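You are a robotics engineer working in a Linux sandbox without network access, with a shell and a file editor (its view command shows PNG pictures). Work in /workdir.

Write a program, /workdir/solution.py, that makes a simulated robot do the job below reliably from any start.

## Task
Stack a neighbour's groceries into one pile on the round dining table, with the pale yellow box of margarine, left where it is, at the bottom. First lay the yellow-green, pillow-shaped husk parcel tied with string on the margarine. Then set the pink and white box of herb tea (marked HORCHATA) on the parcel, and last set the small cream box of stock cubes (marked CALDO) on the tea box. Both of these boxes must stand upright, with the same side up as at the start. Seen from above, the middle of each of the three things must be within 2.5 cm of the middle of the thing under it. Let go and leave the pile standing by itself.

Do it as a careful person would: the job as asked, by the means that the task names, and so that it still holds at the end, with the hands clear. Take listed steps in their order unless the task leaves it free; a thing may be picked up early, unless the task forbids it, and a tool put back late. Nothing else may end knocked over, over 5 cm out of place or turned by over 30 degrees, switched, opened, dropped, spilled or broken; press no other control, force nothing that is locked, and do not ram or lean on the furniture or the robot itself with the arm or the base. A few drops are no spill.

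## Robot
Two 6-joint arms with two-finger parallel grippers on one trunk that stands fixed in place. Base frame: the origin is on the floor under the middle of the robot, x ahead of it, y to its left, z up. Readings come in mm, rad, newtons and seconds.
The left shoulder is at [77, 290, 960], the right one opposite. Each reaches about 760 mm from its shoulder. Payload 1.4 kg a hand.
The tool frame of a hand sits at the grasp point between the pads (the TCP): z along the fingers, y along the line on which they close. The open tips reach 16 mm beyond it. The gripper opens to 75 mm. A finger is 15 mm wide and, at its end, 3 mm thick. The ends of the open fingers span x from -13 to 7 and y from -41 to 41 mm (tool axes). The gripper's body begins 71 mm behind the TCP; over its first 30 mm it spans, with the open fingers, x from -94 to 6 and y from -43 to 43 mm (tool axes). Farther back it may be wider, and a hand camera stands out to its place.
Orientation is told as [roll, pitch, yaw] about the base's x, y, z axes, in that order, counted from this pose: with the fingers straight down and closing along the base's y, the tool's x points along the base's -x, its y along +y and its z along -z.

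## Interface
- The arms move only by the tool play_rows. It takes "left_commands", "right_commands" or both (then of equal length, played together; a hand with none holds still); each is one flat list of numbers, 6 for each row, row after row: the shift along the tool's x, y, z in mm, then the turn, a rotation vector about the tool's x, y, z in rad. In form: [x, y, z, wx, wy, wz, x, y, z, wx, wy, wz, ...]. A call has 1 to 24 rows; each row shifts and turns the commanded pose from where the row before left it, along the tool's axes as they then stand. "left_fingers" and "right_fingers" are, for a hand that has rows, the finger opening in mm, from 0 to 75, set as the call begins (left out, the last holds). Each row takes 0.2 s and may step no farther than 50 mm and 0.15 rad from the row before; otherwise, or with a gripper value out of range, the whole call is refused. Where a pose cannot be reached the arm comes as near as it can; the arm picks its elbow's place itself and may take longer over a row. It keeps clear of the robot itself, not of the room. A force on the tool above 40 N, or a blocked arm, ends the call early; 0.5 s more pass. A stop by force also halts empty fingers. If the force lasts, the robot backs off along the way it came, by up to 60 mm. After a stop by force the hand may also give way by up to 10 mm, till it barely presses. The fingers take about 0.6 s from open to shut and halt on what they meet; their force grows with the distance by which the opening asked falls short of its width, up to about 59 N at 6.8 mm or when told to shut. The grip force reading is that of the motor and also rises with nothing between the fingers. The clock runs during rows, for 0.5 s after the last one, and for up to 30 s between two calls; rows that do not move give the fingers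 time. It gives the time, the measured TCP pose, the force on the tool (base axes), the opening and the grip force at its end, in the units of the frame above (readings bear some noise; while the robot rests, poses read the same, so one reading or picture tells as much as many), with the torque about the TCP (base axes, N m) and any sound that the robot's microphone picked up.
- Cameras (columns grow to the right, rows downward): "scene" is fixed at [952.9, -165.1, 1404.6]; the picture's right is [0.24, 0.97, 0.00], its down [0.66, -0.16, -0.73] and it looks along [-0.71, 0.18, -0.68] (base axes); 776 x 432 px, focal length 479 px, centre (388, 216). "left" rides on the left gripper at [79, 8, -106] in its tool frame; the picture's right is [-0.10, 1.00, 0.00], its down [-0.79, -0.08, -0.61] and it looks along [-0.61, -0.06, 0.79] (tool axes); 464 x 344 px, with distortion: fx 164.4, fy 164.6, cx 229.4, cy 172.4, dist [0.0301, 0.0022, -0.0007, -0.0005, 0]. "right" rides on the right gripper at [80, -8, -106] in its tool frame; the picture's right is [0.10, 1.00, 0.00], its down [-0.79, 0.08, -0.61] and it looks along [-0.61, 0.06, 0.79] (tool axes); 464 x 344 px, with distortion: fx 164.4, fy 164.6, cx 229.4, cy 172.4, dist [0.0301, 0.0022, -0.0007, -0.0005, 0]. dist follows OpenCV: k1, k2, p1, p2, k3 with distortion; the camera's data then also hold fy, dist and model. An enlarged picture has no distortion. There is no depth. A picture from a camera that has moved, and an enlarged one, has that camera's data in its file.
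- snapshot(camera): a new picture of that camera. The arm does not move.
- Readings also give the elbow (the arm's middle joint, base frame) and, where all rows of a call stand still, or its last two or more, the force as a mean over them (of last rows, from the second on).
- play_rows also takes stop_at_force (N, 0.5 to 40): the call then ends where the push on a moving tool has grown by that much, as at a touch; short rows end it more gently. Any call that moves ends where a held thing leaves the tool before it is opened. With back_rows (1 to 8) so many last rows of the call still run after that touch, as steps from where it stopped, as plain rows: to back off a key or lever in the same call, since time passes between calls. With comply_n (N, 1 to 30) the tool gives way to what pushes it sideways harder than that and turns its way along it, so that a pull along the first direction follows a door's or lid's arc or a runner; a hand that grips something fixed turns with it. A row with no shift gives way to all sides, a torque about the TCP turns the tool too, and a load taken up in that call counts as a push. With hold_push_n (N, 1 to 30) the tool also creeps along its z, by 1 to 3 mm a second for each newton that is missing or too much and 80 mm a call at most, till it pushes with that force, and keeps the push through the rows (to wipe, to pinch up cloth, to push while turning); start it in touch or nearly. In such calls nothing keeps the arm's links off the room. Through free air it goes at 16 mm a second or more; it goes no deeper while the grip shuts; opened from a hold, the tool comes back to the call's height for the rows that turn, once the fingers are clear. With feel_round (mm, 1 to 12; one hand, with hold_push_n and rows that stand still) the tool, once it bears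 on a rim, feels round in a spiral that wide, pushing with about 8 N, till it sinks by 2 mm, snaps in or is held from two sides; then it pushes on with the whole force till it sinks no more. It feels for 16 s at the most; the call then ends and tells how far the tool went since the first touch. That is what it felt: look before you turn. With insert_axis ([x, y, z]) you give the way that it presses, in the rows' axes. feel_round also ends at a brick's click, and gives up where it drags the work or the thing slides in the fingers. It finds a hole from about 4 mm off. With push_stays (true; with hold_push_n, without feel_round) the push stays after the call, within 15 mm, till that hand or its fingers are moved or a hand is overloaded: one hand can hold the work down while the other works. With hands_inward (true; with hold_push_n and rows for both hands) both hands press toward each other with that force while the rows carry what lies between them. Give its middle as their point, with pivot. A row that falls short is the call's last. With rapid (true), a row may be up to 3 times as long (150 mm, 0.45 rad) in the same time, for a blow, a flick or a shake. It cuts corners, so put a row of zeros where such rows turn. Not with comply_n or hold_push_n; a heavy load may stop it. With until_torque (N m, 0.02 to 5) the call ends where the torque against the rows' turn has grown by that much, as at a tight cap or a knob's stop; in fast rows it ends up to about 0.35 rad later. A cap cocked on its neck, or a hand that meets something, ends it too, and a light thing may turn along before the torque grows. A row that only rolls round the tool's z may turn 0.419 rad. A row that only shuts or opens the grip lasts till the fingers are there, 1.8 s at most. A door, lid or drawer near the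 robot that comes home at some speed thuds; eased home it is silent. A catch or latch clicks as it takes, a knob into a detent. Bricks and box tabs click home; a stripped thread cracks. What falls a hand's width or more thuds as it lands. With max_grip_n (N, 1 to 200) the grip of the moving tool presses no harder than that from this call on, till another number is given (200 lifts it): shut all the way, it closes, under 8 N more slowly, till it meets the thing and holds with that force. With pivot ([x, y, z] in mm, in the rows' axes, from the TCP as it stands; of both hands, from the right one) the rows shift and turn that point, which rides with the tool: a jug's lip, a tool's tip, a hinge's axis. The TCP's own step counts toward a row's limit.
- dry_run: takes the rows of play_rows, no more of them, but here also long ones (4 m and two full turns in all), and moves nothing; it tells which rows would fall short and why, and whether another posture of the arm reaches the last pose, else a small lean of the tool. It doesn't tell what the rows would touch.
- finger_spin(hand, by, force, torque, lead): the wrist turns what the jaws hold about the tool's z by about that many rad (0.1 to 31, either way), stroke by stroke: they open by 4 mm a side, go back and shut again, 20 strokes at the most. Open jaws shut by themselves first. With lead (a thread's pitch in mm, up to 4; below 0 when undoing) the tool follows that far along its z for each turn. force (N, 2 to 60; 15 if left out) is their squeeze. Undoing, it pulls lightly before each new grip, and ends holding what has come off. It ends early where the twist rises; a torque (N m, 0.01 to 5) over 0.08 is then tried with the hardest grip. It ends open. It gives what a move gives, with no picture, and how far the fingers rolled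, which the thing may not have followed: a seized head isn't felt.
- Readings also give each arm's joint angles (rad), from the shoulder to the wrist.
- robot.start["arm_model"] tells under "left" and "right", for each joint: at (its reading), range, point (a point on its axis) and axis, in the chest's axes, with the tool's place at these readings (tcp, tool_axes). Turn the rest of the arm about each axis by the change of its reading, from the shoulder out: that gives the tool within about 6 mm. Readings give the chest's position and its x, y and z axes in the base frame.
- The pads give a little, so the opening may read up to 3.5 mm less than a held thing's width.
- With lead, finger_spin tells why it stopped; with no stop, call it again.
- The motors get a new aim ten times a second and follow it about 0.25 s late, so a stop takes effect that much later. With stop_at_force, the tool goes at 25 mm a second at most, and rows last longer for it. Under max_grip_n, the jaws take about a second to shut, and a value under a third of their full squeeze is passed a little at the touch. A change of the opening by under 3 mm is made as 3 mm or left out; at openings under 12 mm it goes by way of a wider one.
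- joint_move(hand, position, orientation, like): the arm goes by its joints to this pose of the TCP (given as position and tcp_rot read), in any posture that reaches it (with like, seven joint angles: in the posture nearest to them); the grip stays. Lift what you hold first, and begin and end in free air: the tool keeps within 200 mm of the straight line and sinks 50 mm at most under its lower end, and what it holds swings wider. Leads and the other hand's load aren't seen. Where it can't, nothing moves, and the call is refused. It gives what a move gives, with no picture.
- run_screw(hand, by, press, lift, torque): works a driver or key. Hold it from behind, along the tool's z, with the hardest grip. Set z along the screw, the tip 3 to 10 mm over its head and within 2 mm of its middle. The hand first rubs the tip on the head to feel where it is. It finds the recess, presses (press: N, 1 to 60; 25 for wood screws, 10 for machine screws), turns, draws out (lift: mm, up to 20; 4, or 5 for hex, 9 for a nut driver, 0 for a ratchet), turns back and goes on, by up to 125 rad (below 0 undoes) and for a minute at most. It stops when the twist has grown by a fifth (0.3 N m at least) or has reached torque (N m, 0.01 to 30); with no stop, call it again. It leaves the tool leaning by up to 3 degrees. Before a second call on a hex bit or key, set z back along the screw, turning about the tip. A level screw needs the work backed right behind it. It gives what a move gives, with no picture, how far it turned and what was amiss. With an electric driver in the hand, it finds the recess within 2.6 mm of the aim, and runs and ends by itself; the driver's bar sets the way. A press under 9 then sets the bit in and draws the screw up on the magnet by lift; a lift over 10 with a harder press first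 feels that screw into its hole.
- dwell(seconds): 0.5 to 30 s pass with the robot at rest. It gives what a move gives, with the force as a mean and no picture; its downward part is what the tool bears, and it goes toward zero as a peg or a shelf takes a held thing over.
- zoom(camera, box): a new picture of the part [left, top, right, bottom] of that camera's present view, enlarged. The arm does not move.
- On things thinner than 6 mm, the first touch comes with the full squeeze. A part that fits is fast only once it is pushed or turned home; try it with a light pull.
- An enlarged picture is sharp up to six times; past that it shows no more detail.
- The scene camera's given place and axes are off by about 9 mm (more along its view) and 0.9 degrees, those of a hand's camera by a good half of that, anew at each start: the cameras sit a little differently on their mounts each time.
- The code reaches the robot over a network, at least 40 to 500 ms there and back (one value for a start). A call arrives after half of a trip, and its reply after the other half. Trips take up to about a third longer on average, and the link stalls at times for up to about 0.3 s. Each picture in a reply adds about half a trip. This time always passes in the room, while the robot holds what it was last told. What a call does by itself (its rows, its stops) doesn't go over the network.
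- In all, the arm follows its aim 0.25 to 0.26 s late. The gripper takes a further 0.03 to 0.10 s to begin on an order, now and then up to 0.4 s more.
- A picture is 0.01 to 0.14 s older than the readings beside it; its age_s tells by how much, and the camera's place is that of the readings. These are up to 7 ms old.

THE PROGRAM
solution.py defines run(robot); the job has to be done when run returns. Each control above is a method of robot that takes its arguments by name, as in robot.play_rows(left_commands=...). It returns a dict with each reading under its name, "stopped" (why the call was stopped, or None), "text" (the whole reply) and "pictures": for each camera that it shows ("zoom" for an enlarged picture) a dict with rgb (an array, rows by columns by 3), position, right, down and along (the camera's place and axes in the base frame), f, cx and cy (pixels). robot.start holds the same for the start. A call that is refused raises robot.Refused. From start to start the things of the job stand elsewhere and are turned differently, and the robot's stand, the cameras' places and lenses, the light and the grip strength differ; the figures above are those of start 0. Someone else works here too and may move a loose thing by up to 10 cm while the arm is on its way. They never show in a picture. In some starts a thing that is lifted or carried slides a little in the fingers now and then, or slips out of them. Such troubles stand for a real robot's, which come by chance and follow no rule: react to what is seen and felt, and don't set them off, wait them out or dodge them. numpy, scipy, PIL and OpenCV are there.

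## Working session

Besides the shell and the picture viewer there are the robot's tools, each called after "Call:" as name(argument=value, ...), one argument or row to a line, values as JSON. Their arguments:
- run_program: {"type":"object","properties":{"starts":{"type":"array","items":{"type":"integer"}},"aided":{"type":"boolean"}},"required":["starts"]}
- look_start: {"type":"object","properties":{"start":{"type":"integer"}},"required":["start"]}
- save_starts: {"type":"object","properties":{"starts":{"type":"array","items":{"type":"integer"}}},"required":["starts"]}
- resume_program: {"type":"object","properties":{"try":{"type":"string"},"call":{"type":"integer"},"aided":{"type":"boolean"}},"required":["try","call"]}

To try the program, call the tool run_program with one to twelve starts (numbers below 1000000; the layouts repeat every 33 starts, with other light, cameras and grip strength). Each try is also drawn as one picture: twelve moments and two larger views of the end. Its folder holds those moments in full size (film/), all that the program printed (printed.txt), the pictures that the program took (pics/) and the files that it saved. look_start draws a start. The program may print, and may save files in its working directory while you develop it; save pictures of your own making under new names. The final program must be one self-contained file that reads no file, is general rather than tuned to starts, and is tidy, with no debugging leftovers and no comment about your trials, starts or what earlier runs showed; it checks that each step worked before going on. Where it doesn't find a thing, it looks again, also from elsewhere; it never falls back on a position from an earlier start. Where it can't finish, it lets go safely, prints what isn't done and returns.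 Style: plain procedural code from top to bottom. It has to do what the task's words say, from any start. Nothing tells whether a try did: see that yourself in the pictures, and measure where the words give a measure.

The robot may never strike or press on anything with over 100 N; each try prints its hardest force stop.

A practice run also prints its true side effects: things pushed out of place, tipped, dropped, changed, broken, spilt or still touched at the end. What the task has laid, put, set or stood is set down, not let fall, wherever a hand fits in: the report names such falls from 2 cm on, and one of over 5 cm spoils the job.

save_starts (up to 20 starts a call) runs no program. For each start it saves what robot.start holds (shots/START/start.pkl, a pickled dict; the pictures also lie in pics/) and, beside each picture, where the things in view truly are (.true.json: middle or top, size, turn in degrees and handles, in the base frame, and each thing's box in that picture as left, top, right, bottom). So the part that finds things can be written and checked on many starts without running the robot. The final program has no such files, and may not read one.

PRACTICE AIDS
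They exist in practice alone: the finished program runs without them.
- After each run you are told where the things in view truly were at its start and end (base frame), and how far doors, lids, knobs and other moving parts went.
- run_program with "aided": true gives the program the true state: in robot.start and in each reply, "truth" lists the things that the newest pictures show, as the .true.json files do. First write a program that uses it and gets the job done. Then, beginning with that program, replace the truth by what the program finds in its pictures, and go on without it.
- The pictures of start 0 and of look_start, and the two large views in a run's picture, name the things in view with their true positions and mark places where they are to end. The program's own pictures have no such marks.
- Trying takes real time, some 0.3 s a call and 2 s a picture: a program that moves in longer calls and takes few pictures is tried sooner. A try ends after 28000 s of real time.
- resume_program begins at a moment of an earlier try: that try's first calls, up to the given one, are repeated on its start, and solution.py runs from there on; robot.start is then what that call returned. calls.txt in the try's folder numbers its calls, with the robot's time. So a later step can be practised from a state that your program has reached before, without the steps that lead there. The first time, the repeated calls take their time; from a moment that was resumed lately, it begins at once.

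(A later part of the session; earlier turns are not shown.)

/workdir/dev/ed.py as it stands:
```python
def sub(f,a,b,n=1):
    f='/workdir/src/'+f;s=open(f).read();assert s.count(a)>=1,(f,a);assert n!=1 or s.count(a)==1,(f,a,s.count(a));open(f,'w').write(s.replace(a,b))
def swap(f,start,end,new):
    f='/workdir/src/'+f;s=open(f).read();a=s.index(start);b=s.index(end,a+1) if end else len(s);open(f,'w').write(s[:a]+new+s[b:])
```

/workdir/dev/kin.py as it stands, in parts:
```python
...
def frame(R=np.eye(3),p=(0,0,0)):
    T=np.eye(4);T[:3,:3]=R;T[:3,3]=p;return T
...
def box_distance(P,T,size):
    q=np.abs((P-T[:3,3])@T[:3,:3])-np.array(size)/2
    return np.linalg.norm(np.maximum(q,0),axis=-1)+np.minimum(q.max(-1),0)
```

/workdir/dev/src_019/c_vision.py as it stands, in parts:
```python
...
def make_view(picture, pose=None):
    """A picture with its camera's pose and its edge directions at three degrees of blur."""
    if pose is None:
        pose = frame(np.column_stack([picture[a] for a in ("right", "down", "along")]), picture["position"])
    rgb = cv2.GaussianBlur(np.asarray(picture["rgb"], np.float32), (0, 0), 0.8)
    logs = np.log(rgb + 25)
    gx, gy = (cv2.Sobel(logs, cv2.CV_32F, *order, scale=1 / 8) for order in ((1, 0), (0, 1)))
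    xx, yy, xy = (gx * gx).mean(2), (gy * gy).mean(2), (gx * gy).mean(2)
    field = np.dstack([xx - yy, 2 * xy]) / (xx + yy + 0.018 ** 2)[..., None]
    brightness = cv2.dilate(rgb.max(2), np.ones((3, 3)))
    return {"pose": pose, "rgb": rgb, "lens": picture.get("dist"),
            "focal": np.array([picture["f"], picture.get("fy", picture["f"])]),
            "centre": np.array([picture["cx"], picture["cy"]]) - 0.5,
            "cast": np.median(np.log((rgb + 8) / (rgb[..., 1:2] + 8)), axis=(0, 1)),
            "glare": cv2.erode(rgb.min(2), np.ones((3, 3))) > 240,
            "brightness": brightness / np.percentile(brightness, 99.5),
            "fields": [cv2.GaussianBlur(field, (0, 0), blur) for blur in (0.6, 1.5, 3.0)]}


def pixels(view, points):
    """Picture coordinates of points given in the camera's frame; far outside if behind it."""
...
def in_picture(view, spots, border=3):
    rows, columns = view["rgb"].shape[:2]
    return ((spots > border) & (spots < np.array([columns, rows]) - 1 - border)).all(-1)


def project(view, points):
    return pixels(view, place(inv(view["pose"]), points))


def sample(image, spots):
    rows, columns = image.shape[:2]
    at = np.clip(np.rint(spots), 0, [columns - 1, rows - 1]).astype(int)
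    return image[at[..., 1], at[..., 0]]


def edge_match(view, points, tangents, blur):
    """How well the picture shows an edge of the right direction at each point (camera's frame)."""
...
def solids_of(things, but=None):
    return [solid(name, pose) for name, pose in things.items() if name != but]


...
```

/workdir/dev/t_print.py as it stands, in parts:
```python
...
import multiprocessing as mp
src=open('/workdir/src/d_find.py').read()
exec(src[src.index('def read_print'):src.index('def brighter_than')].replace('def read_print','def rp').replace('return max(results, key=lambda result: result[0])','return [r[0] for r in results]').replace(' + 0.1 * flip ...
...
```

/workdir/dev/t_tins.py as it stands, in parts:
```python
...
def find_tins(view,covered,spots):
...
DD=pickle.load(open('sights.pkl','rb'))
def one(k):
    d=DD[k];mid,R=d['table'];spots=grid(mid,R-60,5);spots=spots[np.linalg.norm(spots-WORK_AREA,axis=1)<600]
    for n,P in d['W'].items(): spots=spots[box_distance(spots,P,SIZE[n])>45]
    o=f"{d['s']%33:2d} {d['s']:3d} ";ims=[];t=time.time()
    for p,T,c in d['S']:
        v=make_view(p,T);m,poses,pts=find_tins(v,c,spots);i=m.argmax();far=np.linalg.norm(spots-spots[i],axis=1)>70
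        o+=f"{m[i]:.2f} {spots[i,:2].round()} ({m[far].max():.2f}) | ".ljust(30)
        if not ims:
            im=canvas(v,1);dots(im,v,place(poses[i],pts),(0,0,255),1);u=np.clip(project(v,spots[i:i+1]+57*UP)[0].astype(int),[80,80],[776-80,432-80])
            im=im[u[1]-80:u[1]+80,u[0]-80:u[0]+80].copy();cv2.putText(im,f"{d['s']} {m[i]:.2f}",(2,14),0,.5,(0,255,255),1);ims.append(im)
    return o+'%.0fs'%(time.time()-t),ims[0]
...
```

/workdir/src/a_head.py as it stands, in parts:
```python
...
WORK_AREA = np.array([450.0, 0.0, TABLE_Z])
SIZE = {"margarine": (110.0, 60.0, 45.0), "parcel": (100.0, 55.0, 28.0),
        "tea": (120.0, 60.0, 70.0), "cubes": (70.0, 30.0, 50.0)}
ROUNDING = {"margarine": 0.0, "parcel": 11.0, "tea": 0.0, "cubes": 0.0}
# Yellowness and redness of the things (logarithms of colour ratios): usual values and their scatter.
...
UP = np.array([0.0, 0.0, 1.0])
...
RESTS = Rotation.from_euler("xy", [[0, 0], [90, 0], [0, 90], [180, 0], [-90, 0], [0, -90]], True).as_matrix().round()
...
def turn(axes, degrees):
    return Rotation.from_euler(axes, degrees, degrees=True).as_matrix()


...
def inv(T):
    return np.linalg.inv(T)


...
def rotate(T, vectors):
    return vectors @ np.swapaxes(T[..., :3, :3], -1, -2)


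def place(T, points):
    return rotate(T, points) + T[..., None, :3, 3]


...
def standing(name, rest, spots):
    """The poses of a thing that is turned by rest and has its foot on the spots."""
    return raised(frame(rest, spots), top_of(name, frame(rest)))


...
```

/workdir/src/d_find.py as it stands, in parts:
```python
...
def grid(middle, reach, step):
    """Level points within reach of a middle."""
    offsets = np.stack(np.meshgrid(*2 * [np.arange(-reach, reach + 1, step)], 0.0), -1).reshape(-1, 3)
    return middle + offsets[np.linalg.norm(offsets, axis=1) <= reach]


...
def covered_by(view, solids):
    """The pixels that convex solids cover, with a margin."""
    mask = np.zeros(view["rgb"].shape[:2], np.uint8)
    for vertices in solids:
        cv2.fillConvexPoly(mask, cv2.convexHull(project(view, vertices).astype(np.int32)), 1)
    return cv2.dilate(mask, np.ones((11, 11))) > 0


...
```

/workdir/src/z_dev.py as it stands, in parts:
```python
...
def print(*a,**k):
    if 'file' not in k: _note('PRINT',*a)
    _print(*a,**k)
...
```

View /workdir/dev/v.png

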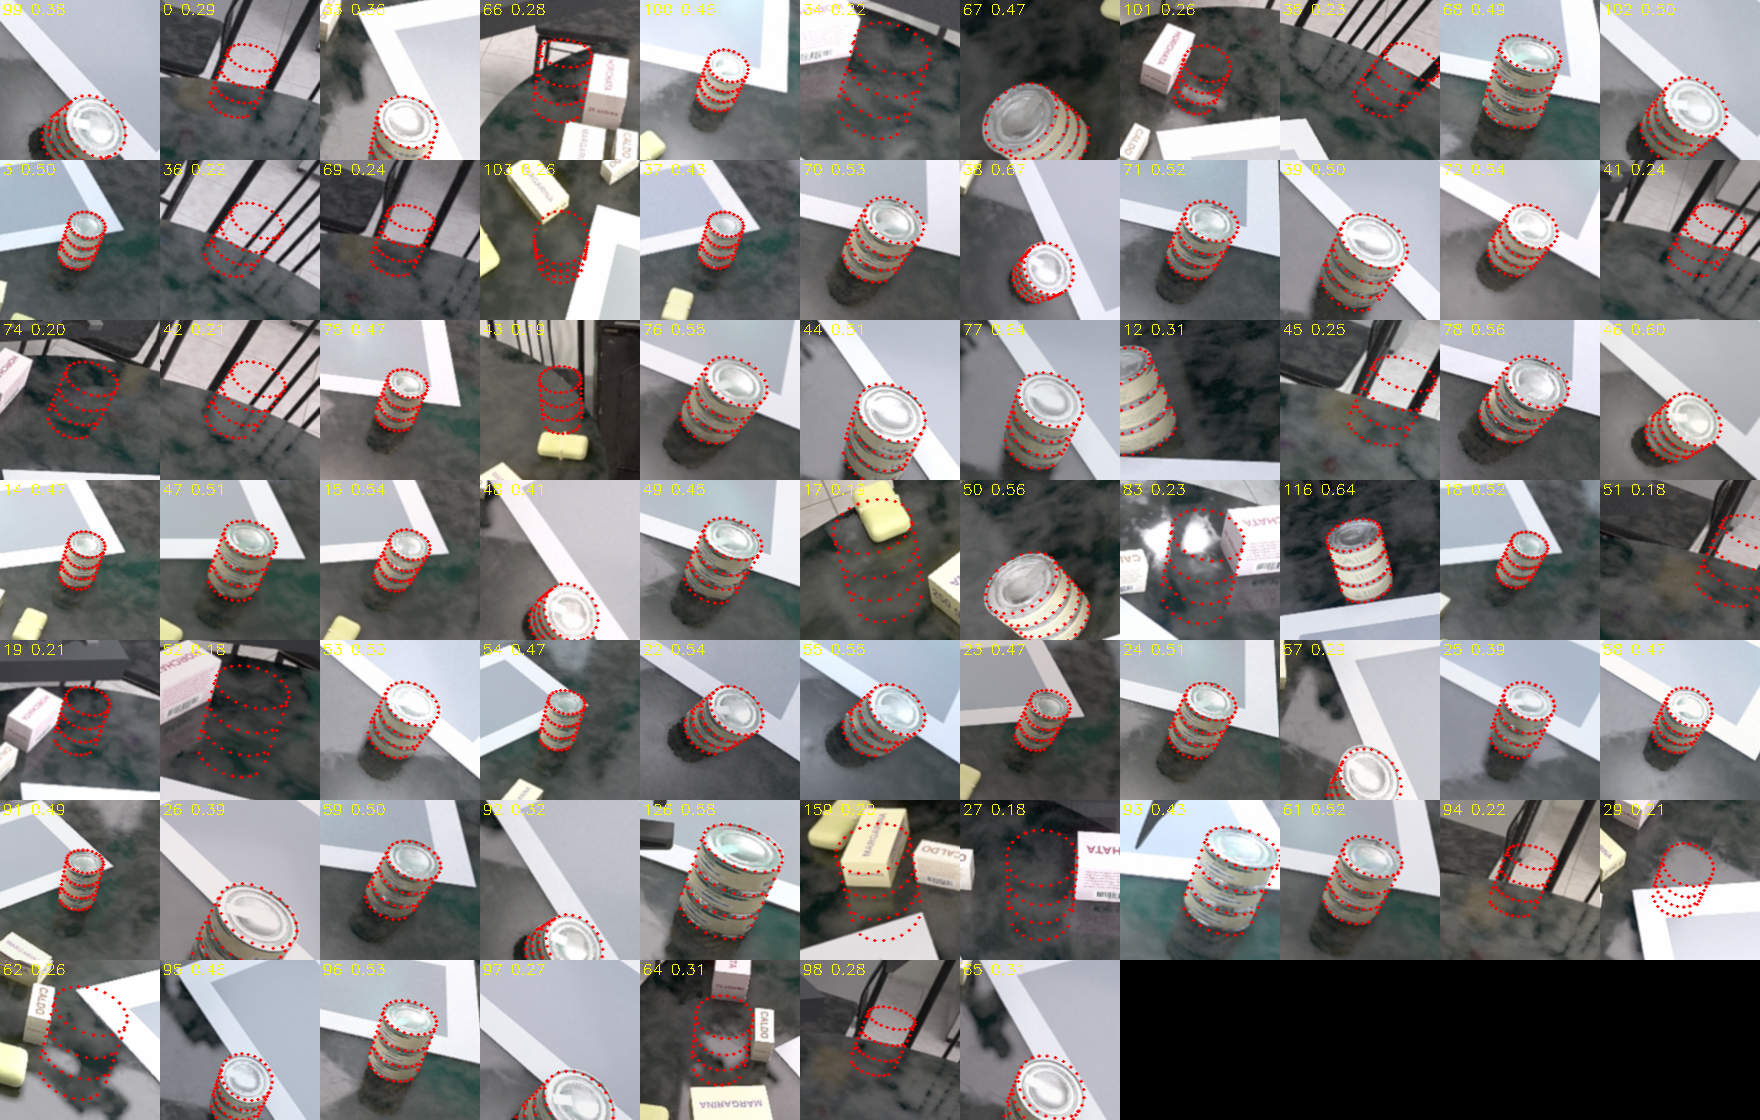

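```bash
cd /workdir/dev; export OMP_NUM_THREADS=1; cat > t_bare.py <<'E'
from t_tins import *
TIN={}
for L,(x,y) in {0:(820,12),1:(744,-16),2:(786,9),3:(795,62),4:(805,70),5:(762,-43),6:(785,52),8:(765,-45),9:(805,79),10:(748,63),11:(766,18),12:(800,0),13:(798,-11),14:(770,-15),15:(730,-16),16:(755,12),17:(707,-275),18:(769,34),19:(735,60),20:(779,32),21:(834,-4),22:(782,40),23:(725,50),24:(765,33),25:(836,28),26:(768,42),27:(507,-475),28:(764,100),29:(725,58),30:(724,52),31:(769,97),32:(735,65)}.items(): TIN[L]=np.array([x,y,760.])
def feats(k):
    d=DD[k];L=d['s']%33;mid,R=d['table'];tin=TIN[L];V=[make_view(p,T) for p,T,c in d['S']]
    best=0
    for v,(p,T,c) in zip(V,d['S']):
        sp=grid(tin,45,5);m,_,_=find_tins(v,c,sp)
        if m.max()>max(best,.3): best=m.max();t2=sp[m.argmax()]
    if best: tin=t2
    a={27:-45,17:-63.4}.get(L,0)
    if L==17: a=None
    mat=frame(turn('z',-7+a),tin+turn('z',a)@[-50,228,0]) if a is not None else None
    spots=grid(mid,R-85,15);spots=spots[np.min([np.linalg.norm(spots[:,:2]-[77,y],axis=1) for y in(290,-290)],0)<720]
    for n,P in d['W'].items(): spots=spots[box_distance(spots,P,SIZE[n])>85]
    dt=np.linalg.norm(spots-tin,axis=1);dm=box_distance(spots,mat,(460,340,10)) if mat is not None else np.where(spots[:,0]<640,200,60)
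    cls=np.where(dt<95,2,np.where(dm<20,1,np.where((dt>135)&(dm>95),0,-1)));out=[]
    for i,(v,(p,T,c)) in enumerate(zip(V,d['S'])):
        c=c|covered_by(v,solids_of(d['W']))
        white=np.percentile(v['rgb'].max(2),99.5)
        g=cv2.morphologyEx(v['rgb'],cv2.MORPH_GRADIENT,np.ones((3,3))).max(2)/white
        g=cv2.dilate(g,np.ones((3,3)))
        u=project(v,spots[:,None]+grid(np.zeros(3),75,10));ok=(in_picture(v,u)&~sample(c,u))
        G=sample(g,u);B=sample(v['brightness'],u);sel=(ok.mean(1)>.95)&(cls>=0)
        dist=np.linalg.norm(spots-v['pose'][:3,3],axis=1)
        out.append(np.c_[[d['s']]*len(spots),[i>0]*len(spots),cls,dist,spots[:,:2],*[((G>t)&ok).mean(1) for t in(.08,.12,.16,.2)],*[((B>t)&ok).mean(1) for t in(.55,.65,.75)]][sel])
    return np.concatenate(out)
if __name__=='__main__':
    F=np.concatenate(mp.Pool(2).map(feats,range(len(DD))));np.save('bare.npy',F)
    np.set_printoptions(precision=2)
    for hand in(0,1):
        for c,n in enumerate(('bare','mat','tins')):
            f=F[(F[:,1]==hand)&(F[:,2]==c)];print('hand' if hand else 'scene',n,len(f))
            for q in((50,75,90) if c==0 else (0,.5,2,10)): print('   ',q,np.percentile(f[:,6:],q,axis=0) if len(f) else '')
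E
time python t_bare.py
```

```text
scene bare 13664
    50 [0.03 0.   0.   0.   0.   0.   0.  ]
    75 [0.12 0.02 0.   0.   0.   0.   0.  ]
    90 [0.22 0.07 0.01 0.   0.   0.   0.  ]
scene mat 23489
    0 [0.   0.   0.   0.   0.05 0.04 0.  ]
    0.5 [0.   0.   0.   0.   0.23 0.23 0.  ]
    2 [0.   0.   0.   0.   0.35 0.34 0.  ]
    10 [0.   0.   0.   0.   0.52 0.5  0.22]
scene tins 1869
    0 [0.04 0.04 0.02 0.01 0.   0.   0.  ]
    0.5 [0.09 0.06 0.03 0.01 0.   0.   0.  ]
    2 [0.12 0.08 0.05 0.02 0.   0.   0.  ]
    10 [0.19 0.13 0.09 0.06 0.01 0.   0.  ]
hand bare 12744
    50 [0.12 0.05 0.02 0.   0.06 0.   0.  ]
    75 [0.19 0.1  0.05 0.02 0.34 0.07 0.  ]
    90 [0.39 0.23 0.13 0.07 0.62 0.42 0.12]
hand mat 6175
    0 [0.   0.   0.   0.   0.05 0.   0.  ]
    0.5 [0.   0.   0.   0.   0.23 0.08 0.  ]
    2 [0.   0.   0.   0.   0.4  0.32 0.18]
    10 [0.   0.   0.   0.   0.69 0.62 0.51]
hand tins 244
    0 [0.09 0.04 0.01 0.   0.   0.   0.  ]
    0.5 [0.1  0.05 0.01 0.   0.   0.   0.  ]
    2 [0.12 0.06 0.02 0.   0.   0.   0.  ]
    10 [0.19 0.1  0.06 0.03 0.   0.   0.  ]
real	0m11.856s
user	0m19.662s
sys	0m1.085s
```

```bash
cd /workdir/dev; export OMP_NUM_THREADS=1; cat > t_tins2.py <<'E'
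from t_bare import *
def terms(view,covered,spots):
    radius,height=SIZE['tins'][0]/2,SIZE['tins'][2]
    rim=turn('z',np.arange(-180,180,15.)[:,None]);near=rim[8:17]
    sides=np.array([[4,y*radius,z] for y in(-1,1) for z in np.linspace(10,height-10,8)])
    points=np.concatenate([radius*rim[:,:,0]+height*UP,sides]+[radius*near[:,:,0]+z*UP for z in np.arange(3)*height/3])
    tangents=np.concatenate([rim[:,:,1],UP+0*sides]+3*[near[:,:,1]])
    off=view['pose'][:3,3]-spots
    poses=frame(turn('z',np.degrees(np.arctan2(off[:,1:2],off[:,:1]))),spots)
    seen=(inv(view['pose'])@poses).astype(np.float32);P=place(seen,points.astype(np.float32));u=pixels(view,P)
    shown=in_picture(view,u)&~sample(covered,u)
    m=edge_match(view,P,rotate(seen,tangents.astype(np.float32)),1)*shown
    br=((sample(view['brightness'],u)>.4)*shown).sum(1)/(shown.sum(1)+1e-6)
    return m.sum(1),shown.sum(1),br
def one(k):
    d=DD[k];mid,R=d['table'];spots=grid(mid,R-60,5);spots=spots[np.linalg.norm(spots-WORK_AREA,axis=1)<600];tin=TIN[d['s']%33]
    for n,P in d['W'].items(): spots=spots[box_distance(spots,P,SIZE[n])>45]
    o=f"{d['s']%33:2d} {d['s']:3d} ";near=np.linalg.norm(spots-tin,axis=1);tot=0;N=0;res=[]
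    for p,T,c in d['S']:
        v=make_view(p,T);m,n,br=terms(v,c|covered_by(v,solids_of(d['W'])),spots);sc=m/(n+15)*np.minimum(1,br/.6)
        i=np.flatnonzero(near<50)[sc[near<50].argmax()];j=np.flatnonzero(near>110)[sc[near>110].argmax()]
        o+=f"{sc[i]:.2f} n{n[i]:2d} b{br[i]:.1f} ({sc[j]:.2f} b{br[j]:.1f}) | ";res.append((sc[i],sc[j]))
    return o+('  OK' if max(r[0] for r in res)>max(r[1] for r in res) else '')
if __name__=='__main__':
    for o in mp.Pool(2).imap(one,sorted(range(len(DD)),key=lambda k:DD[k]['s']%33)): print(o,flush=True)
E
time python t_tins2.py
```

```text
 0  99 0.42 n47 b0.7 (0.12 b0.4) | 0.00 n 0 b0.0 (0.18 b0.8) | 0.00 n 0 b0.0 (0.23 b1.0) |   OK
 0   0 0.04 n 6 b0.8 (0.22 b0.6) | 0.00 n 0 b0.0 (0.26 b0.6) | 0.00 n 0 b0.0 (0.27 b0.9) | 
 0  33 0.44 n40 b0.9 (0.23 b0.5) | 0.00 n 0 b0.0 (0.18 b0.8) | 0.00 n 0 b0.0 (0.22 b1.0) |   OK
 0  66 0.28 n11 b1.0 (0.14 b0.5) | 0.00 n 0 b0.0 (0.23 b0.7) | 0.00 n 0 b0.0 (0.23 b1.0) |   OK
 1 100 0.37 n67 b0.9 (0.23 b0.6) | 0.33 n21 b1.0 (0.30 b0.9) | 0.00 n 0 b0.0 (0.30 b1.0) |   OK
 1  34 0.19 n 5 b1.0 (0.14 b0.9) | 0.22 n 7 b0.7 (0.20 b0.7) | 0.00 n 0 b0.0 (0.28 b1.0) | 
 1  67 0.48 n51 b0.8 (0.28 b0.9) | 0.11 n 4 b0.5 (0.29 b1.0) | 0.00 n 0 b0.0 (0.25 b0.8) |   OK
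 2 101 0.04 n27 b0.2 (0.13 b1.0) | 0.00 n 0 b0.0 (0.25 b0.9) | 0.00 n 0 b0.0 (0.28 b1.0) | 
 2  35 0.05 n 9 b0.4 (0.15 b0.6) | 0.00 n 0 b0.0 (0.27 b1.0) | 0.00 n 0 b0.0 (0.28 b1.0) | 
 2  68 0.40 n67 b0.8 (0.16 b1.0) | 0.01 n 4 b0.2 (0.24 b0.6) |   OK
 3 102 0.42 n64 b0.6 (0.12 b0.7) | 0.00 n 0 b0.0 (0.24 b0.7) | 0.00 n 0 b0.0 (0.21 b0.7) |   OK
 3   3 0.41 n67 b0.7 (0.12 b0.5) | 0.00 n 0 b0.0 (0.23 b0.7) | 0.00 n 0 b0.0 (0.22 b0.8) |   OK
 3  36 0.00 n 0 b0.0 (0.16 b0.5) | 0.00 n 0 b0.0 (0.23 b0.9) | 0.01 n 9 b1.0 (0.30 b1.0) | 
 3  69 0.03 n 8 b1.0 (0.14 b0.4) | 0.00 n 0 b0.0 (0.22 b0.6) | 0.00 n 0 b0.0 (0.30 b0.7) | 
 4 103 0.00 n 0 b0.0 (0.24 b1.0) | 0.00 n 0 b0.0 (0.25 b0.8) | 0.00 n 0 b0.0 (0.18 b1.0) | 
 4  37 0.35 n67 b0.8 (0.16 b0.8) | 0.00 n 0 b0.0 (0.24 b0.9) | 0.00 n 0 b0.0 (0.15 b0.7) |   OK
 4  70 0.43 n67 b0.7 (0.24 b0.7) | 0.00 n 0 b0.0 (0.22 b0.6) | 0.00 n 0 b0.0 (0.21 b0.9) |   OK
 5  38 0.54 n67 b0.6 (0.21 b1.0) | 0.00 n 0 b0.0 (0.33 b1.0) | 0.00 n 0 b0.0 (0.28 b0.8) |   OK
 5  71 0.43 n67 b0.7 (0.14 b0.7) | 0.00 n 0 b0.0 (0.26 b0.7) | 0.00 n 0 b0.0 (0.27 b0.7) |   OK
 6  39 0.40 n67 b0.6 (0.19 b0.7) | 0.16 n 9 b1.0 (0.17 b0.4) | 0.00 n 0 b0.0 (0.22 b1.0) |   OK
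 6  72 0.44 n67 b0.7 (0.18 b0.8) | 0.00 n 0 b0.0 (0.21 b1.0) | 0.00 n 0 b0.0 (0.21 b0.8) |   OK
 8  41 0.09 n 2 b1.0 (0.18 b0.6) | 0.00 n 3 b0.3 (0.28 b1.0) | 0.00 n 0 b0.0 (0.29 b1.0) | 
 8  74 0.01 n 3 b1.0 (0.13 b0.6) | 0.00 n 0 b0.0 (0.22 b0.7) | 0.00 n 0 b0.0 (0.28 b1.0) | 
 9  42 0.00 n 0 b0.0 (0.14 b0.5) | 0.00 n 0 b0.0 (0.22 b0.6) | 0.00 n 0 b0.0 (0.17 b1.0) | 
 9  75 0.38 n67 b0.8 (0.15 b0.7) | 0.00 n 0 b0.0 (0.16 b1.0) | 0.00 n 0 b0.0 (0.18 b1.0) |   OK
10  43 -0.00 n30 b0.0 (0.13 b1.0) | 0.00 n 0 b0.0 (0.22 b1.0) | 0.00 n 0 b0.0 (0.21 b1.0) | 
10  76 0.45 n67 b0.7 (0.21 b0.6) | 0.00 n 0 b0.0 (0.27 b0.6) | 0.00 n 0 b0.0 (0.21 b1.0) |   OK
11  44 0.45 n62 b0.8 (0.20 b0.6) | 0.00 n 0 b0.0 (0.21 b0.9) | 0.00 n 0 b0.0 (0.17 b0.6) |   OK
11  77 0.53 n67 b0.7 (0.22 b0.6) | 0.00 n 0 b0.0 (0.24 b0.8) | 0.00 n 0 b0.0 (0.31 b0.8) |   OK
12  12 0.39 n37 b0.7 (0.20 b0.6) | 0.00 n 0 b0.0 (0.20 b0.8) | 0.00 n 0 b0.0 (0.23 b1.0) |   OK
12  45 0.00 n 0 b0.0 (0.14 b0.5) | 0.00 n 0 b0.0 (0.24 b0.7) | 0.00 n 0 b0.0 (0.22 b1.0) | 
12  78 0.46 n67 b0.7 (0.16 b0.9) | 0.00 n 0 b0.0 (0.29 b0.9) | 0.00 n 0 b0.0 (0.23 b1.0) |   OK
13  46 0.49 n67 b0.6 (0.22 b0.6) | 0.02 n 1 b1.0 (0.27 b0.7) | 0.00 n 0 b0.0 (0.15 b0.9) |   OK
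14  14 0.38 n67 b0.8 (0.21 b0.8) | 0.00 n 0 b0.0 (0.25 b1.0) | 0.00 n 0 b0.0 (0.18 b0.6) |   OK
14  47 0.41 n67 b0.6 (0.18 b0.9) | 0.05 n 2 b1.0 (0.25 b0.6) | 0.03 n 1 b1.0 (0.20 b0.9) |   OK
15  15 0.44 n67 b0.7 (0.21 b0.7) | 0.17 n 4 b0.7 (0.29 b0.6) | 0.00 n 0 b0.0 (0.26 b1.0) |   OK
15  48 0.47 n42 b0.8 (0.19 b0.6) | 0.05 n 2 b1.0 (0.27 b0.6) | 0.00 n 0 b0.0 (0.25 b1.0) |   OK
16  49 0.35 n67 b0.6 (0.15 b0.4) | 0.00 n 0 b0.0 (0.29 b0.7) | 0.00 n 0 b0.0 (0.25 b1.0) |   OK
17  17 0.00 n 0 b0.0 (0.15 b0.9) | 0.26 n43 b0.7 (0.20 b0.9) | 0.00 n 0 b0.0 (0.23 b1.0) |   OK
17  50 0.50 n59 b1.0 (0.26 b0.9) | 0.35 n44 b0.6 (0.27 b0.8) | 0.00 n 0 b0.0 (0.26 b0.8) |   OK
17  83 0.14 n 4 b0.7 (0.18 b0.8) | 0.24 n31 b0.9 (0.21 b0.6) | 0.00 n 8 b0.0 (0.23 b0.7) |   OK
17 116 0.52 n67 b0.8 (0.17 b1.0) | 0.34 n47 b0.7 (0.29 b0.7) | 0.11 n 4 b1.0 (0.21 b0.7) |   OK
18  18 0.42 n67 b0.7 (0.15 b0.6) | 0.00 n 0 b0.0 (0.24 b0.9) | 0.00 n 0 b0.0 (0.25 b0.7) |   OK
18  51 0.00 n 0 b0.0 (0.14 b0.8) | 0.13 n 6 b1.0 (0.21 b0.7) | 0.00 n 0 b0.0 (0.29 b0.9) | 
19  19 0.39 n17 b1.0 (0.13 b0.7) | 0.16 n 5 b0.6 (0.19 b0.5) | 0.01 n 3 b0.3 (0.24 b1.0) |   OK
19  52 0.00 n 0 b0.0 (0.18 b0.8) | 0.00 n 0 b0.0 (0.27 b0.8) | 0.01 n 9 b1.0 (0.30 b0.9) | 
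20  53 0.41 n67 b0.8 (0.18 b0.8) | 0.12 n 3 b1.0 (0.22 b0.6) | 0.00 n 0 b0.0 (0.25 b0.9) |   OK
21  54 0.38 n67 b0.8 (0.22 b0.9) | 0.00 n 0 b0.0 (0.22 b0.7) | 0.00 n 0 b0.0 (0.25 b0.9) |   OK
22  22 0.43 n67 b0.6 (0.18 b0.6) | 0.00 n 0 b0.0 (0.23 b0.9) | 0.00 n 0 b0.0 (0.19 b0.8) |   OK
22  55 0.45 n67 b0.6 (0.15 b0.6) | 0.00 n 1 b1.0 (0.26 b0.8) | 0.00 n 0 b0.0 (0.23 b0.7) |   OK
23  23 0.38 n67 b0.7 (0.23 b0.6) | 0.00 n 0 b0.0 (0.24 b0.6) | 0.01 n 7 b1.0 (0.23 b1.0) |   OK
24  24 0.42 n67 b0.6 (0.14 b0.5) | 0.15 n 5 b0.6 (0.22 b0.5) | 0.00 n 0 b0.0 (0.28 b1.0) |   OK
24  57 0.43 n31 b0.7 (0.15 b0.5) | 0.00 n 0 b0.0 (0.20 b1.0) | 0.00 n 0 b0.0 (0.22 b0.9) |   OK
25  25 0.32 n67 b0.7 (0.18 b0.6) | 0.00 n 0 b0.0 (0.19 b0.7) | 0.00 n 0 b0.0 (0.15 b1.0) |   OK
25  58 0.38 n67 b0.7 (0.22 b0.7) | 0.02 n 7 b0.3 (0.18 b0.8) | 0.00 n 0 b0.0 (0.14 b0.6) |   OK
25  91 0.40 n67 b0.8 (0.18 b0.6) | 0.02 n 3 b0.3 (0.24 b0.7) | 0.00 n 0 b0.0 (0.17 b0.9) |   OK
26  26 0.45 n41 b0.8 (0.17 b0.7) | 0.00 n 0 b0.0 (0.28 b0.6) | 0.00 n 0 b0.0 (0.23 b0.9) |   OK
26  59 0.41 n67 b0.6 (0.16 b0.8) | 0.02 n 2 b1.0 (0.23 b0.9) | 0.00 n 0 b0.0 (0.17 b1.0) |   OK
26  92 0.43 n34 b0.7 (0.15 b0.7) | 0.00 n 0 b0.0 (0.24 b0.8) | 0.00 n 0 b0.0 (0.19 b1.0) |   OK
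27 126 0.47 n67 b0.7 (0.26 b0.6) | 0.43 n67 b0.8 (0.31 b0.9) | -0.00 n36 b0.0 (0.22 b0.7) |   OK
27 159 0.31 n15 b0.9 (0.20 b0.6) | 0.41 n64 b0.7 (0.33 b1.0) | 0.06 n 6 b0.5 (0.25 b0.7) |   OK
27  27 0.21 n 7 b1.0 (0.17 b0.8) | 0.40 n59 b0.7 (0.31 b1.0) | 0.05 n 8 b0.4 (0.27 b0.7) |   OK
27  93 0.37 n62 b0.7 (0.22 b0.7) | 0.36 n59 b0.8 (0.31 b1.0) | 0.09 n 5 b0.8 (0.17 b0.8) |   OK
28  61 0.43 n67 b0.7 (0.17 b1.0) | 0.00 n 0 b0.0 (0.25 b0.6) | 0.00 n 0 b0.0 (0.16 b1.0) |   OK
28  94 0.27 n 8 b0.7 (0.12 b0.4) | 0.03 n 8 b0.2 (0.25 b0.9) | 0.00 n 0 b0.0 (0.15 b0.9) |   OK
29  29 0.01 n 7 b0.1 (0.17 b0.9) | 0.00 n 0 b0.0 (0.27 b0.7) | 0.00 n 0 b0.0 (0.23 b1.0) | 
29  62 0.26 n11 b1.0 (0.25 b0.9) | 0.09 n 6 b0.7 (0.25 b0.6) | 0.00 n 0 b0.0 (0.20 b1.0) |   OK
29  95 0.44 n55 b0.8 (0.16 b0.6) | 0.00 n 1 b1.0 (0.22 b0.5) | 0.00 n 0 b0.0 (0.30 b0.9) |   OK
30  96 0.43 n67 b0.8 (0.20 b0.9) | 0.17 n 4 b1.0 (0.21 b1.0) | 0.22 n12 b1.0 (0.16 b1.0) |   OK
31  97 0.42 n28 b0.9 (0.12 b0.5) | 0.00 n 0 b0.0 (0.21 b0.6) | 0.22 n14 b1.0 (0.16 b0.8) |   OK
31  64 0.26 n 8 b1.0 (0.14 b0.6) | 0.00 n 0 b0.0 (0.24 b0.7) | 0.23 n23 b1.0 (0.20 b0.7) |   OK
32  98 0.36 n19 b1.0 (0.17 b0.5) | 0.00 n 0 b0.0 (0.23 b0.7) | 0.01 n14 b0.9 (0.25 b1.0) |   OK
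32  65 0.45 n30 b0.7 (0.17 b0.6) | 0.15 n 7 b1.0 (0.24 b0.8) | 0.00 n 0 b0.0 (0.19 b1.0) |   OK
real	1m3.737s
user	1m53.262s
sys	0m10.597s
```

```bash
cd /workdir/dev; export OMP_NUM_THREADS=1; python - <<'E'
from ed import *
sub('a_head.py','''        "tea": (120.0, 60.0, 70.0), "cubes": (70.0, 30.0, 50.0)}
ROUNDING = {"margarine": 0.0, "parcel": 11.0, "tea": 0.0, "cubes": 0.0}''','''        "tea": (120.0, 60.0, 70.0), "cubes": (70.0, 30.0, 50.0), "tins": (84.0, 84.0, 114.0)}
ROUNDING = {"margarine": 0.0, "parcel": 11.0, "tea": 0.0, "cubes": 0.0, "tins": 0.0}''')
sub('c_vision.py','''    brightness = cv2.dilate(rgb.max(2), np.ones((3, 3)))
''','''    brightness = cv2.dilate(rgb.max(2), np.ones((3, 3)))
    contrast = cv2.dilate(cv2.morphologyEx(rgb, cv2.MORPH_GRADIENT, np.ones((3, 3))).max(2), np.ones((3, 3)))
    white = np.percentile(brightness, 99.5)
''')
sub('c_vision.py','''            "brightness": brightness / np.percentile(brightness, 99.5),
''','''            "brightness": brightness / white, "busy": contrast > 0.16 * white,
''')
s=open('/workdir/src/d_find.py').read()
s+='''

def looks_bare(sight, spots, radius):
    """Which spots a sight shows as plain, dark table for some way round."""
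    view, covered = sight
    around = project(view, spots[:, None] + grid(np.zeros(3), radius, radius / 7))
    shown = in_picture(view, around) & ~sample(covered | (view["brightness"] > 0.65), around)
    return (shown.mean(1) > 0.95) & (sample(view["busy"], around).mean(1) < 0.01)


def find_tins(sights, spots, things):
    """The pose of the stack of three tins that stands on one of the spots; None if no sight shows it."""
    radius, height = SIZE["tins"][0] / 2, SIZE["tins"][2]
    rim = turn("z", np.arange(-180, 180, 15.0)[:, None])
    sides = np.array([[4, side * radius, z] for side in (-1, 1) for z in np.linspace(10, height - 10, 8)])
    seams = [radius * rim[8:17, :, 0] + level * height / 3 * UP for level in range(3)]
    points = np.concatenate([radius * rim[:, :, 0] + height * UP, sides, *seams])
    tangents = np.concatenate([rim[:, :, 1], UP + 0 * sides, *3 * [rim[8:17, :, 1]]])
    spots = spots[~np.any([looks_bare(sight, spots, radius / 2) for sight in sights], 0)]
    best, found = 0.33, None
    for view, covered in sights:
        to_eye = view["pose"][:3, 3] - spots
        seen = inv(view["pose"]) @ frame(turn("z", np.degrees(np.arctan2(to_eye[:, 1:2], to_eye[:, :1]))), spots)
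        at = pixels(view, place(seen, points))
        shown = in_picture(view, at) & ~sample(covered | covered_by(view, solids_of(things)), at)
        match = (edge_match(view, place(seen, points), rotate(seen, tangents), 1) * shown).sum(1)
        bright = (shown & (sample(view["brightness"], at) > 0.4)).sum(1) / np.maximum(shown.sum(1), 1)
        merits = match / (shown.sum(1) + 15) * np.minimum(1, bright / 0.6)
        if merits.max() > best:
            best, found = merits.max(), standing("tins", RESTS[0], spots[merits.argmax()])
    return found
'''
open('/workdir/src/d_find.py','w').write(s)
E
cat > t_spots.py <<'E'
from lib import *
import multiprocessing as mp
DD=pickle.load(open('sights.pkl','rb'))
TIN={L:np.array([x,y,760.]) for L,(x,y) in {0:(820,12),1:(744,-16),2:(786,9),3:(795,62),4:(805,70),5:(762,-43),6:(785,52),8:(765,-45),9:(805,79),10:(748,63),11:(766,18),12:(800,0),13:(798,-11),14:(770,-15),15:(730,-16),16:(755,12),17:(707,-275),18:(769,34),19:(735,60),20:(779,32),21:(834,-4),22:(782,40),23:(725,50),24:(765,33),25:(836,28),26:(768,42),27:(507,-475),28:(764,100),29:(725,58),30:(724,52),31:(769,97),32:(735,65)}.items()}
def one(k):
    d=DD[k];mid,R=d['table'];tin=TIN[d['s']%33];S=[(make_view(p,T),c) for p,T,c in d['S']];t=time.time()
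    spots=grid(mid,R-60,5);spots=spots[np.linalg.norm(spots-WORK_AREA,axis=1)<600]
    for n,P in d['W'].items(): spots=spots[box_distance(spots,P,SIZE[n])>45]
    T=find_tins(S,spots,d['W']);o=f"{d['s']%33:2d} {d['s']:3d} "+('none ' if T is None else 'e%3.0f '%np.linalg.norm((T[:3,3]-tin)[:2]))+'%.0fs '%(time.time()-t)
    spots=grid(mid,R-85,15);spots=spots[np.min([np.linalg.norm(spots[:,:2]-[77,y],axis=1) for y in(290,-290)],0)<620]
    for n,P in {**d['W'],**({} if T is None else {'tins':T})}.items(): spots=spots[box_distance(spots,P,SIZE[n])>85]
    B=[looks_bare(s,spots,75) for s in S]
    v,c=S[0];around=project(v,spots[:,None]+grid(np.zeros(3),75,15));old=(in_picture(v,around)&~sample(c|(v['brightness']>0.55),around)).mean(1)>.95
    for b in (old,B[0],np.any(B,0)):
        sp=spots[b];o+='| n%3d dtin %3.0f '%(len(sp),np.linalg.norm(sp-tin,axis=1).min() if len(sp) else 0)
    return o
if __name__=='__main__':
    for o in mp.Pool(2).imap(one,sorted(range(len(DD)),key=lambda k:DD[k]['s']%33)): print(o,flush=True)
E
time python t_spots.py | paste - - | column -t -s$'\t'
```

```text
bash: column: command not found
Traceback (most recent call last):
  File "/workdir/dev/t_spots.py", line 18, in <module>
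    for o in mp.Pool(2).imap(one,sorted(range(len(DD)),key=lambda k:DD[k]['s']%33)): print(o,flush=True)
                                                                                     ~~~~~^^^^^^^^^^^^^^
BrokenPipeError: [Errno 32] Broken pipe
Exception ignored on flushing sys.stdout:
BrokenPipeError: [Errno 32] Broken pipe

real	1m43.944s
user	2m54.693s
sys	0m27.221s
```

```bash
cd /workdir/dev; export OMP_NUM_THREADS=1; time python t_spots.py > spots.txt; paste - - < spots.txt
```

```text
 0  99 e  6 3s | n274 dtin 186 | n242 dtin 186 | n242 dtin 186 	 0   0 none 3s | n213 dtin 394 | n187 dtin 415 | n207 dtin 415 
 0  33 e  7 3s | n282 dtin 183 | n170 dtin 441 | n198 dtin 441 	 0  66 none 3s | n171 dtin 404 | n 67 dtin 425 | n108 dtin 425 
 1 100 e  5 3s | n259 dtin 487 | n224 dtin 246 | n235 dtin 246 	 1  34 none 4s | n 46 dtin 256 | n 46 dtin 256 | n 56 dtin 256 
 1  67 e  5 3s | n  4 dtin 133 | n  3 dtin 134 | n 43 dtin 134 	 2 101 none 3s | n302 dtin 336 | n261 dtin 342 | n262 dtin 342 
 2  35 none 2s | n282 dtin 331 | n250 dtin 335 | n251 dtin 335 	 2  68 e  0 2s | n247 dtin 355 | n112 dtin 360 | n195 dtin 360 
 3 102 e 11 2s | n257 dtin 145 | n222 dtin 445 | n225 dtin 445 	 3   3 e 12 2s | n  8 dtin 405 | n  1 dtin 419 | n 75 dtin 419 
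 3  36 none 2s | n219 dtin 406 | n173 dtin 458 | n178 dtin 458 	 3  69 none 3s | n208 dtin 434 | n178 dtin 442 | n199 dtin 442 
 4 103 none 2s | n198 dtin 284 | n 94 dtin 284 | n118 dtin 284 	 4  37 e  9 2s | n  2 dtin 436 | n  0 dtin   0 | n 84 dtin 542 
 4  70 e  8 2s | n160 dtin 434 | n109 dtin 473 | n191 dtin 473 	 5  38 e 12 3s | n384 dtin 153 | n330 dtin 153 | n333 dtin 153 
 5  71 e 13 2s | n278 dtin 117 | n219 dtin 143 | n241 dtin 143 	 6  39 e  8 2s | n268 dtin 183 | n195 dtin 183 | n232 dtin 183 
 6  72 e  6 2s | n272 dtin 171 | n215 dtin 171 | n227 dtin 171 	 8  41 none 3s | n187 dtin 398 | n161 dtin 418 | n175 dtin 418 
 8  74 none 3s | n161 dtin 399 | n144 dtin 419 | n152 dtin 419 	 9  42 none 3s | n198 dtin 424 | n172 dtin 444 | n185 dtin 444 
 9  75 e  0 2s | n 23 dtin 201 | n 46 dtin 201 | n 86 dtin 201 	10  43 none 2s | n 50 dtin 141 | n 46 dtin 141 | n107 dtin 141 
10  76 e  1 3s | n288 dtin 140 | n241 dtin 141 | n270 dtin 141 	11  44 e 13 3s | n292 dtin 330 | n203 dtin 330 | n215 dtin 330 
11  77 e 12 3s | n340 dtin 395 | n292 dtin 439 | n292 dtin 439 	12  12 e 18 2s | n 37 dtin 163 | n 31 dtin 177 | n 51 dtin 177 
12  45 none 3s | n128 dtin 418 | n116 dtin 438 | n158 dtin 438 	12  78 e  3 3s | n178 dtin 163 | n140 dtin 163 | n178 dtin 163 
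13  46 e  0 3s | n312 dtin 363 | n272 dtin 363 | n281 dtin 363 	14  14 e  3 3s | n 31 dtin 211 | n 20 dtin 211 | n 60 dtin 211 
14  47 e  3 2s | n 90 dtin 217 | n 70 dtin 217 | n161 dtin 217 	15  15 e  7 2s | n 32 dtin 126 | n  2 dtin 511 | n118 dtin 424 
15  48 e  6 3s | n233 dtin 128 | n192 dtin 426 | n209 dtin 426 	16  49 e 18 2s | n215 dtin 148 | n153 dtin 153 | n218 dtin 153 
17  17 none 2s | n 70 dtin 272 | n 62 dtin 272 | n212 dtin 112 	17  50 e 23 2s | n186 dtin 128 | n164 dtin 128 | n184 dtin 128 
17  83 none 2s | n 50 dtin 192 | n 45 dtin 207 | n144 dtin 130 	17 116 e  7 2s | n107 dtin 135 | n 58 dtin 138 | n 82 dtin 136 
18  18 e  0 3s | n  5 dtin 135 | n  0 dtin   0 | n 92 dtin 376 	18  51 none 3s | n 97 dtin 377 | n 81 dtin 427 | n159 dtin 377 
19  19 e  5 3s | n183 dtin 150 | n145 dtin 150 | n211 dtin 150 	19  52 none 3s | n 50 dtin 445 | n 44 dtin 453 | n120 dtin 432 
20  53 e  1 3s | n262 dtin 393 | n106 dtin 167 | n137 dtin 167 	21  54 e  1 3s | n  0 dtin   0 | n  0 dtin   0 | n 83 dtin 404 
22  22 e  7 3s | n151 dtin 143 | n112 dtin 143 | n160 dtin 143 	22  55 e  7 3s | n288 dtin 148 | n239 dtin 149 | n250 dtin 149 
23  23 e 21 3s | n 49 dtin 414 | n 17 dtin 443 | n112 dtin 412 	24  24 e 10 2s | n296 dtin 150 | n213 dtin 155 | n258 dtin 155 
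24  57 e 10 3s | n277 dtin 143 | n239 dtin 318 | n252 dtin 318 	25  25 none 2s | n209 dtin 373 | n147 dtin 433 | n153 dtin 433 
25  58 e  5 2s | n219 dtin 382 | n168 dtin 440 | n177 dtin 440 	25  91 e 14 2s | n  0 dtin   0 | n  0 dtin   0 | n 68 dtin 380 
26  26 e 11 3s | n305 dtin 133 | n257 dtin 151 | n275 dtin 151 	26  59 e 14 2s | n 71 dtin 128 | n 55 dtin 128 | n132 dtin 128 
26  92 e 12 3s | n264 dtin 151 | n227 dtin 152 | n236 dtin 152 	27 126 e 25 4s | n  0 dtin   0 | n  1 dtin 137 | n147 dtin 116 
27 159 e 17 3s | n 45 dtin 123 | n 41 dtin 123 | n271 dtin 123 	27  27 e 15 4s | n 44 dtin 152 | n 40 dtin 152 | n188 dtin 152 
27  93 e 33 3s | n  1 dtin 160 | n  0 dtin   0 | n255 dtin 160 	28  61 e  0 2s | n207 dtin 354 | n179 dtin 448 | n204 dtin 411 
28  94 none 3s | n185 dtin 335 | n148 dtin 350 | n198 dtin 350 	29  29 none 3s | n267 dtin 386 | n226 dtin 386 | n237 dtin 386 
29  62 none 4s | n159 dtin 362 | n 46 dtin 377 | n133 dtin 246 	29  95 e  9 3s | n342 dtin 144 | n302 dtin 378 | n302 dtin 378 
30  96 e  4 3s | n188 dtin 140 | n124 dtin 147 | n155 dtin 145 	31  97 e  0 2s | n276 dtin 375 | n236 dtin 375 | n250 dtin 375 
31  64 none 2s | n289 dtin 388 | n218 dtin 403 | n236 dtin 403 	32  98 e 30 4s | n157 dtin 405 | n126 dtin 420 | n189 dtin 391 
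32  65 e  9 3s | n289 dtin 382 | n250 dtin 397 | n269 dtin 368 	
real	1m47.104s
user	2m59.017s
sys	0m28.373s
```

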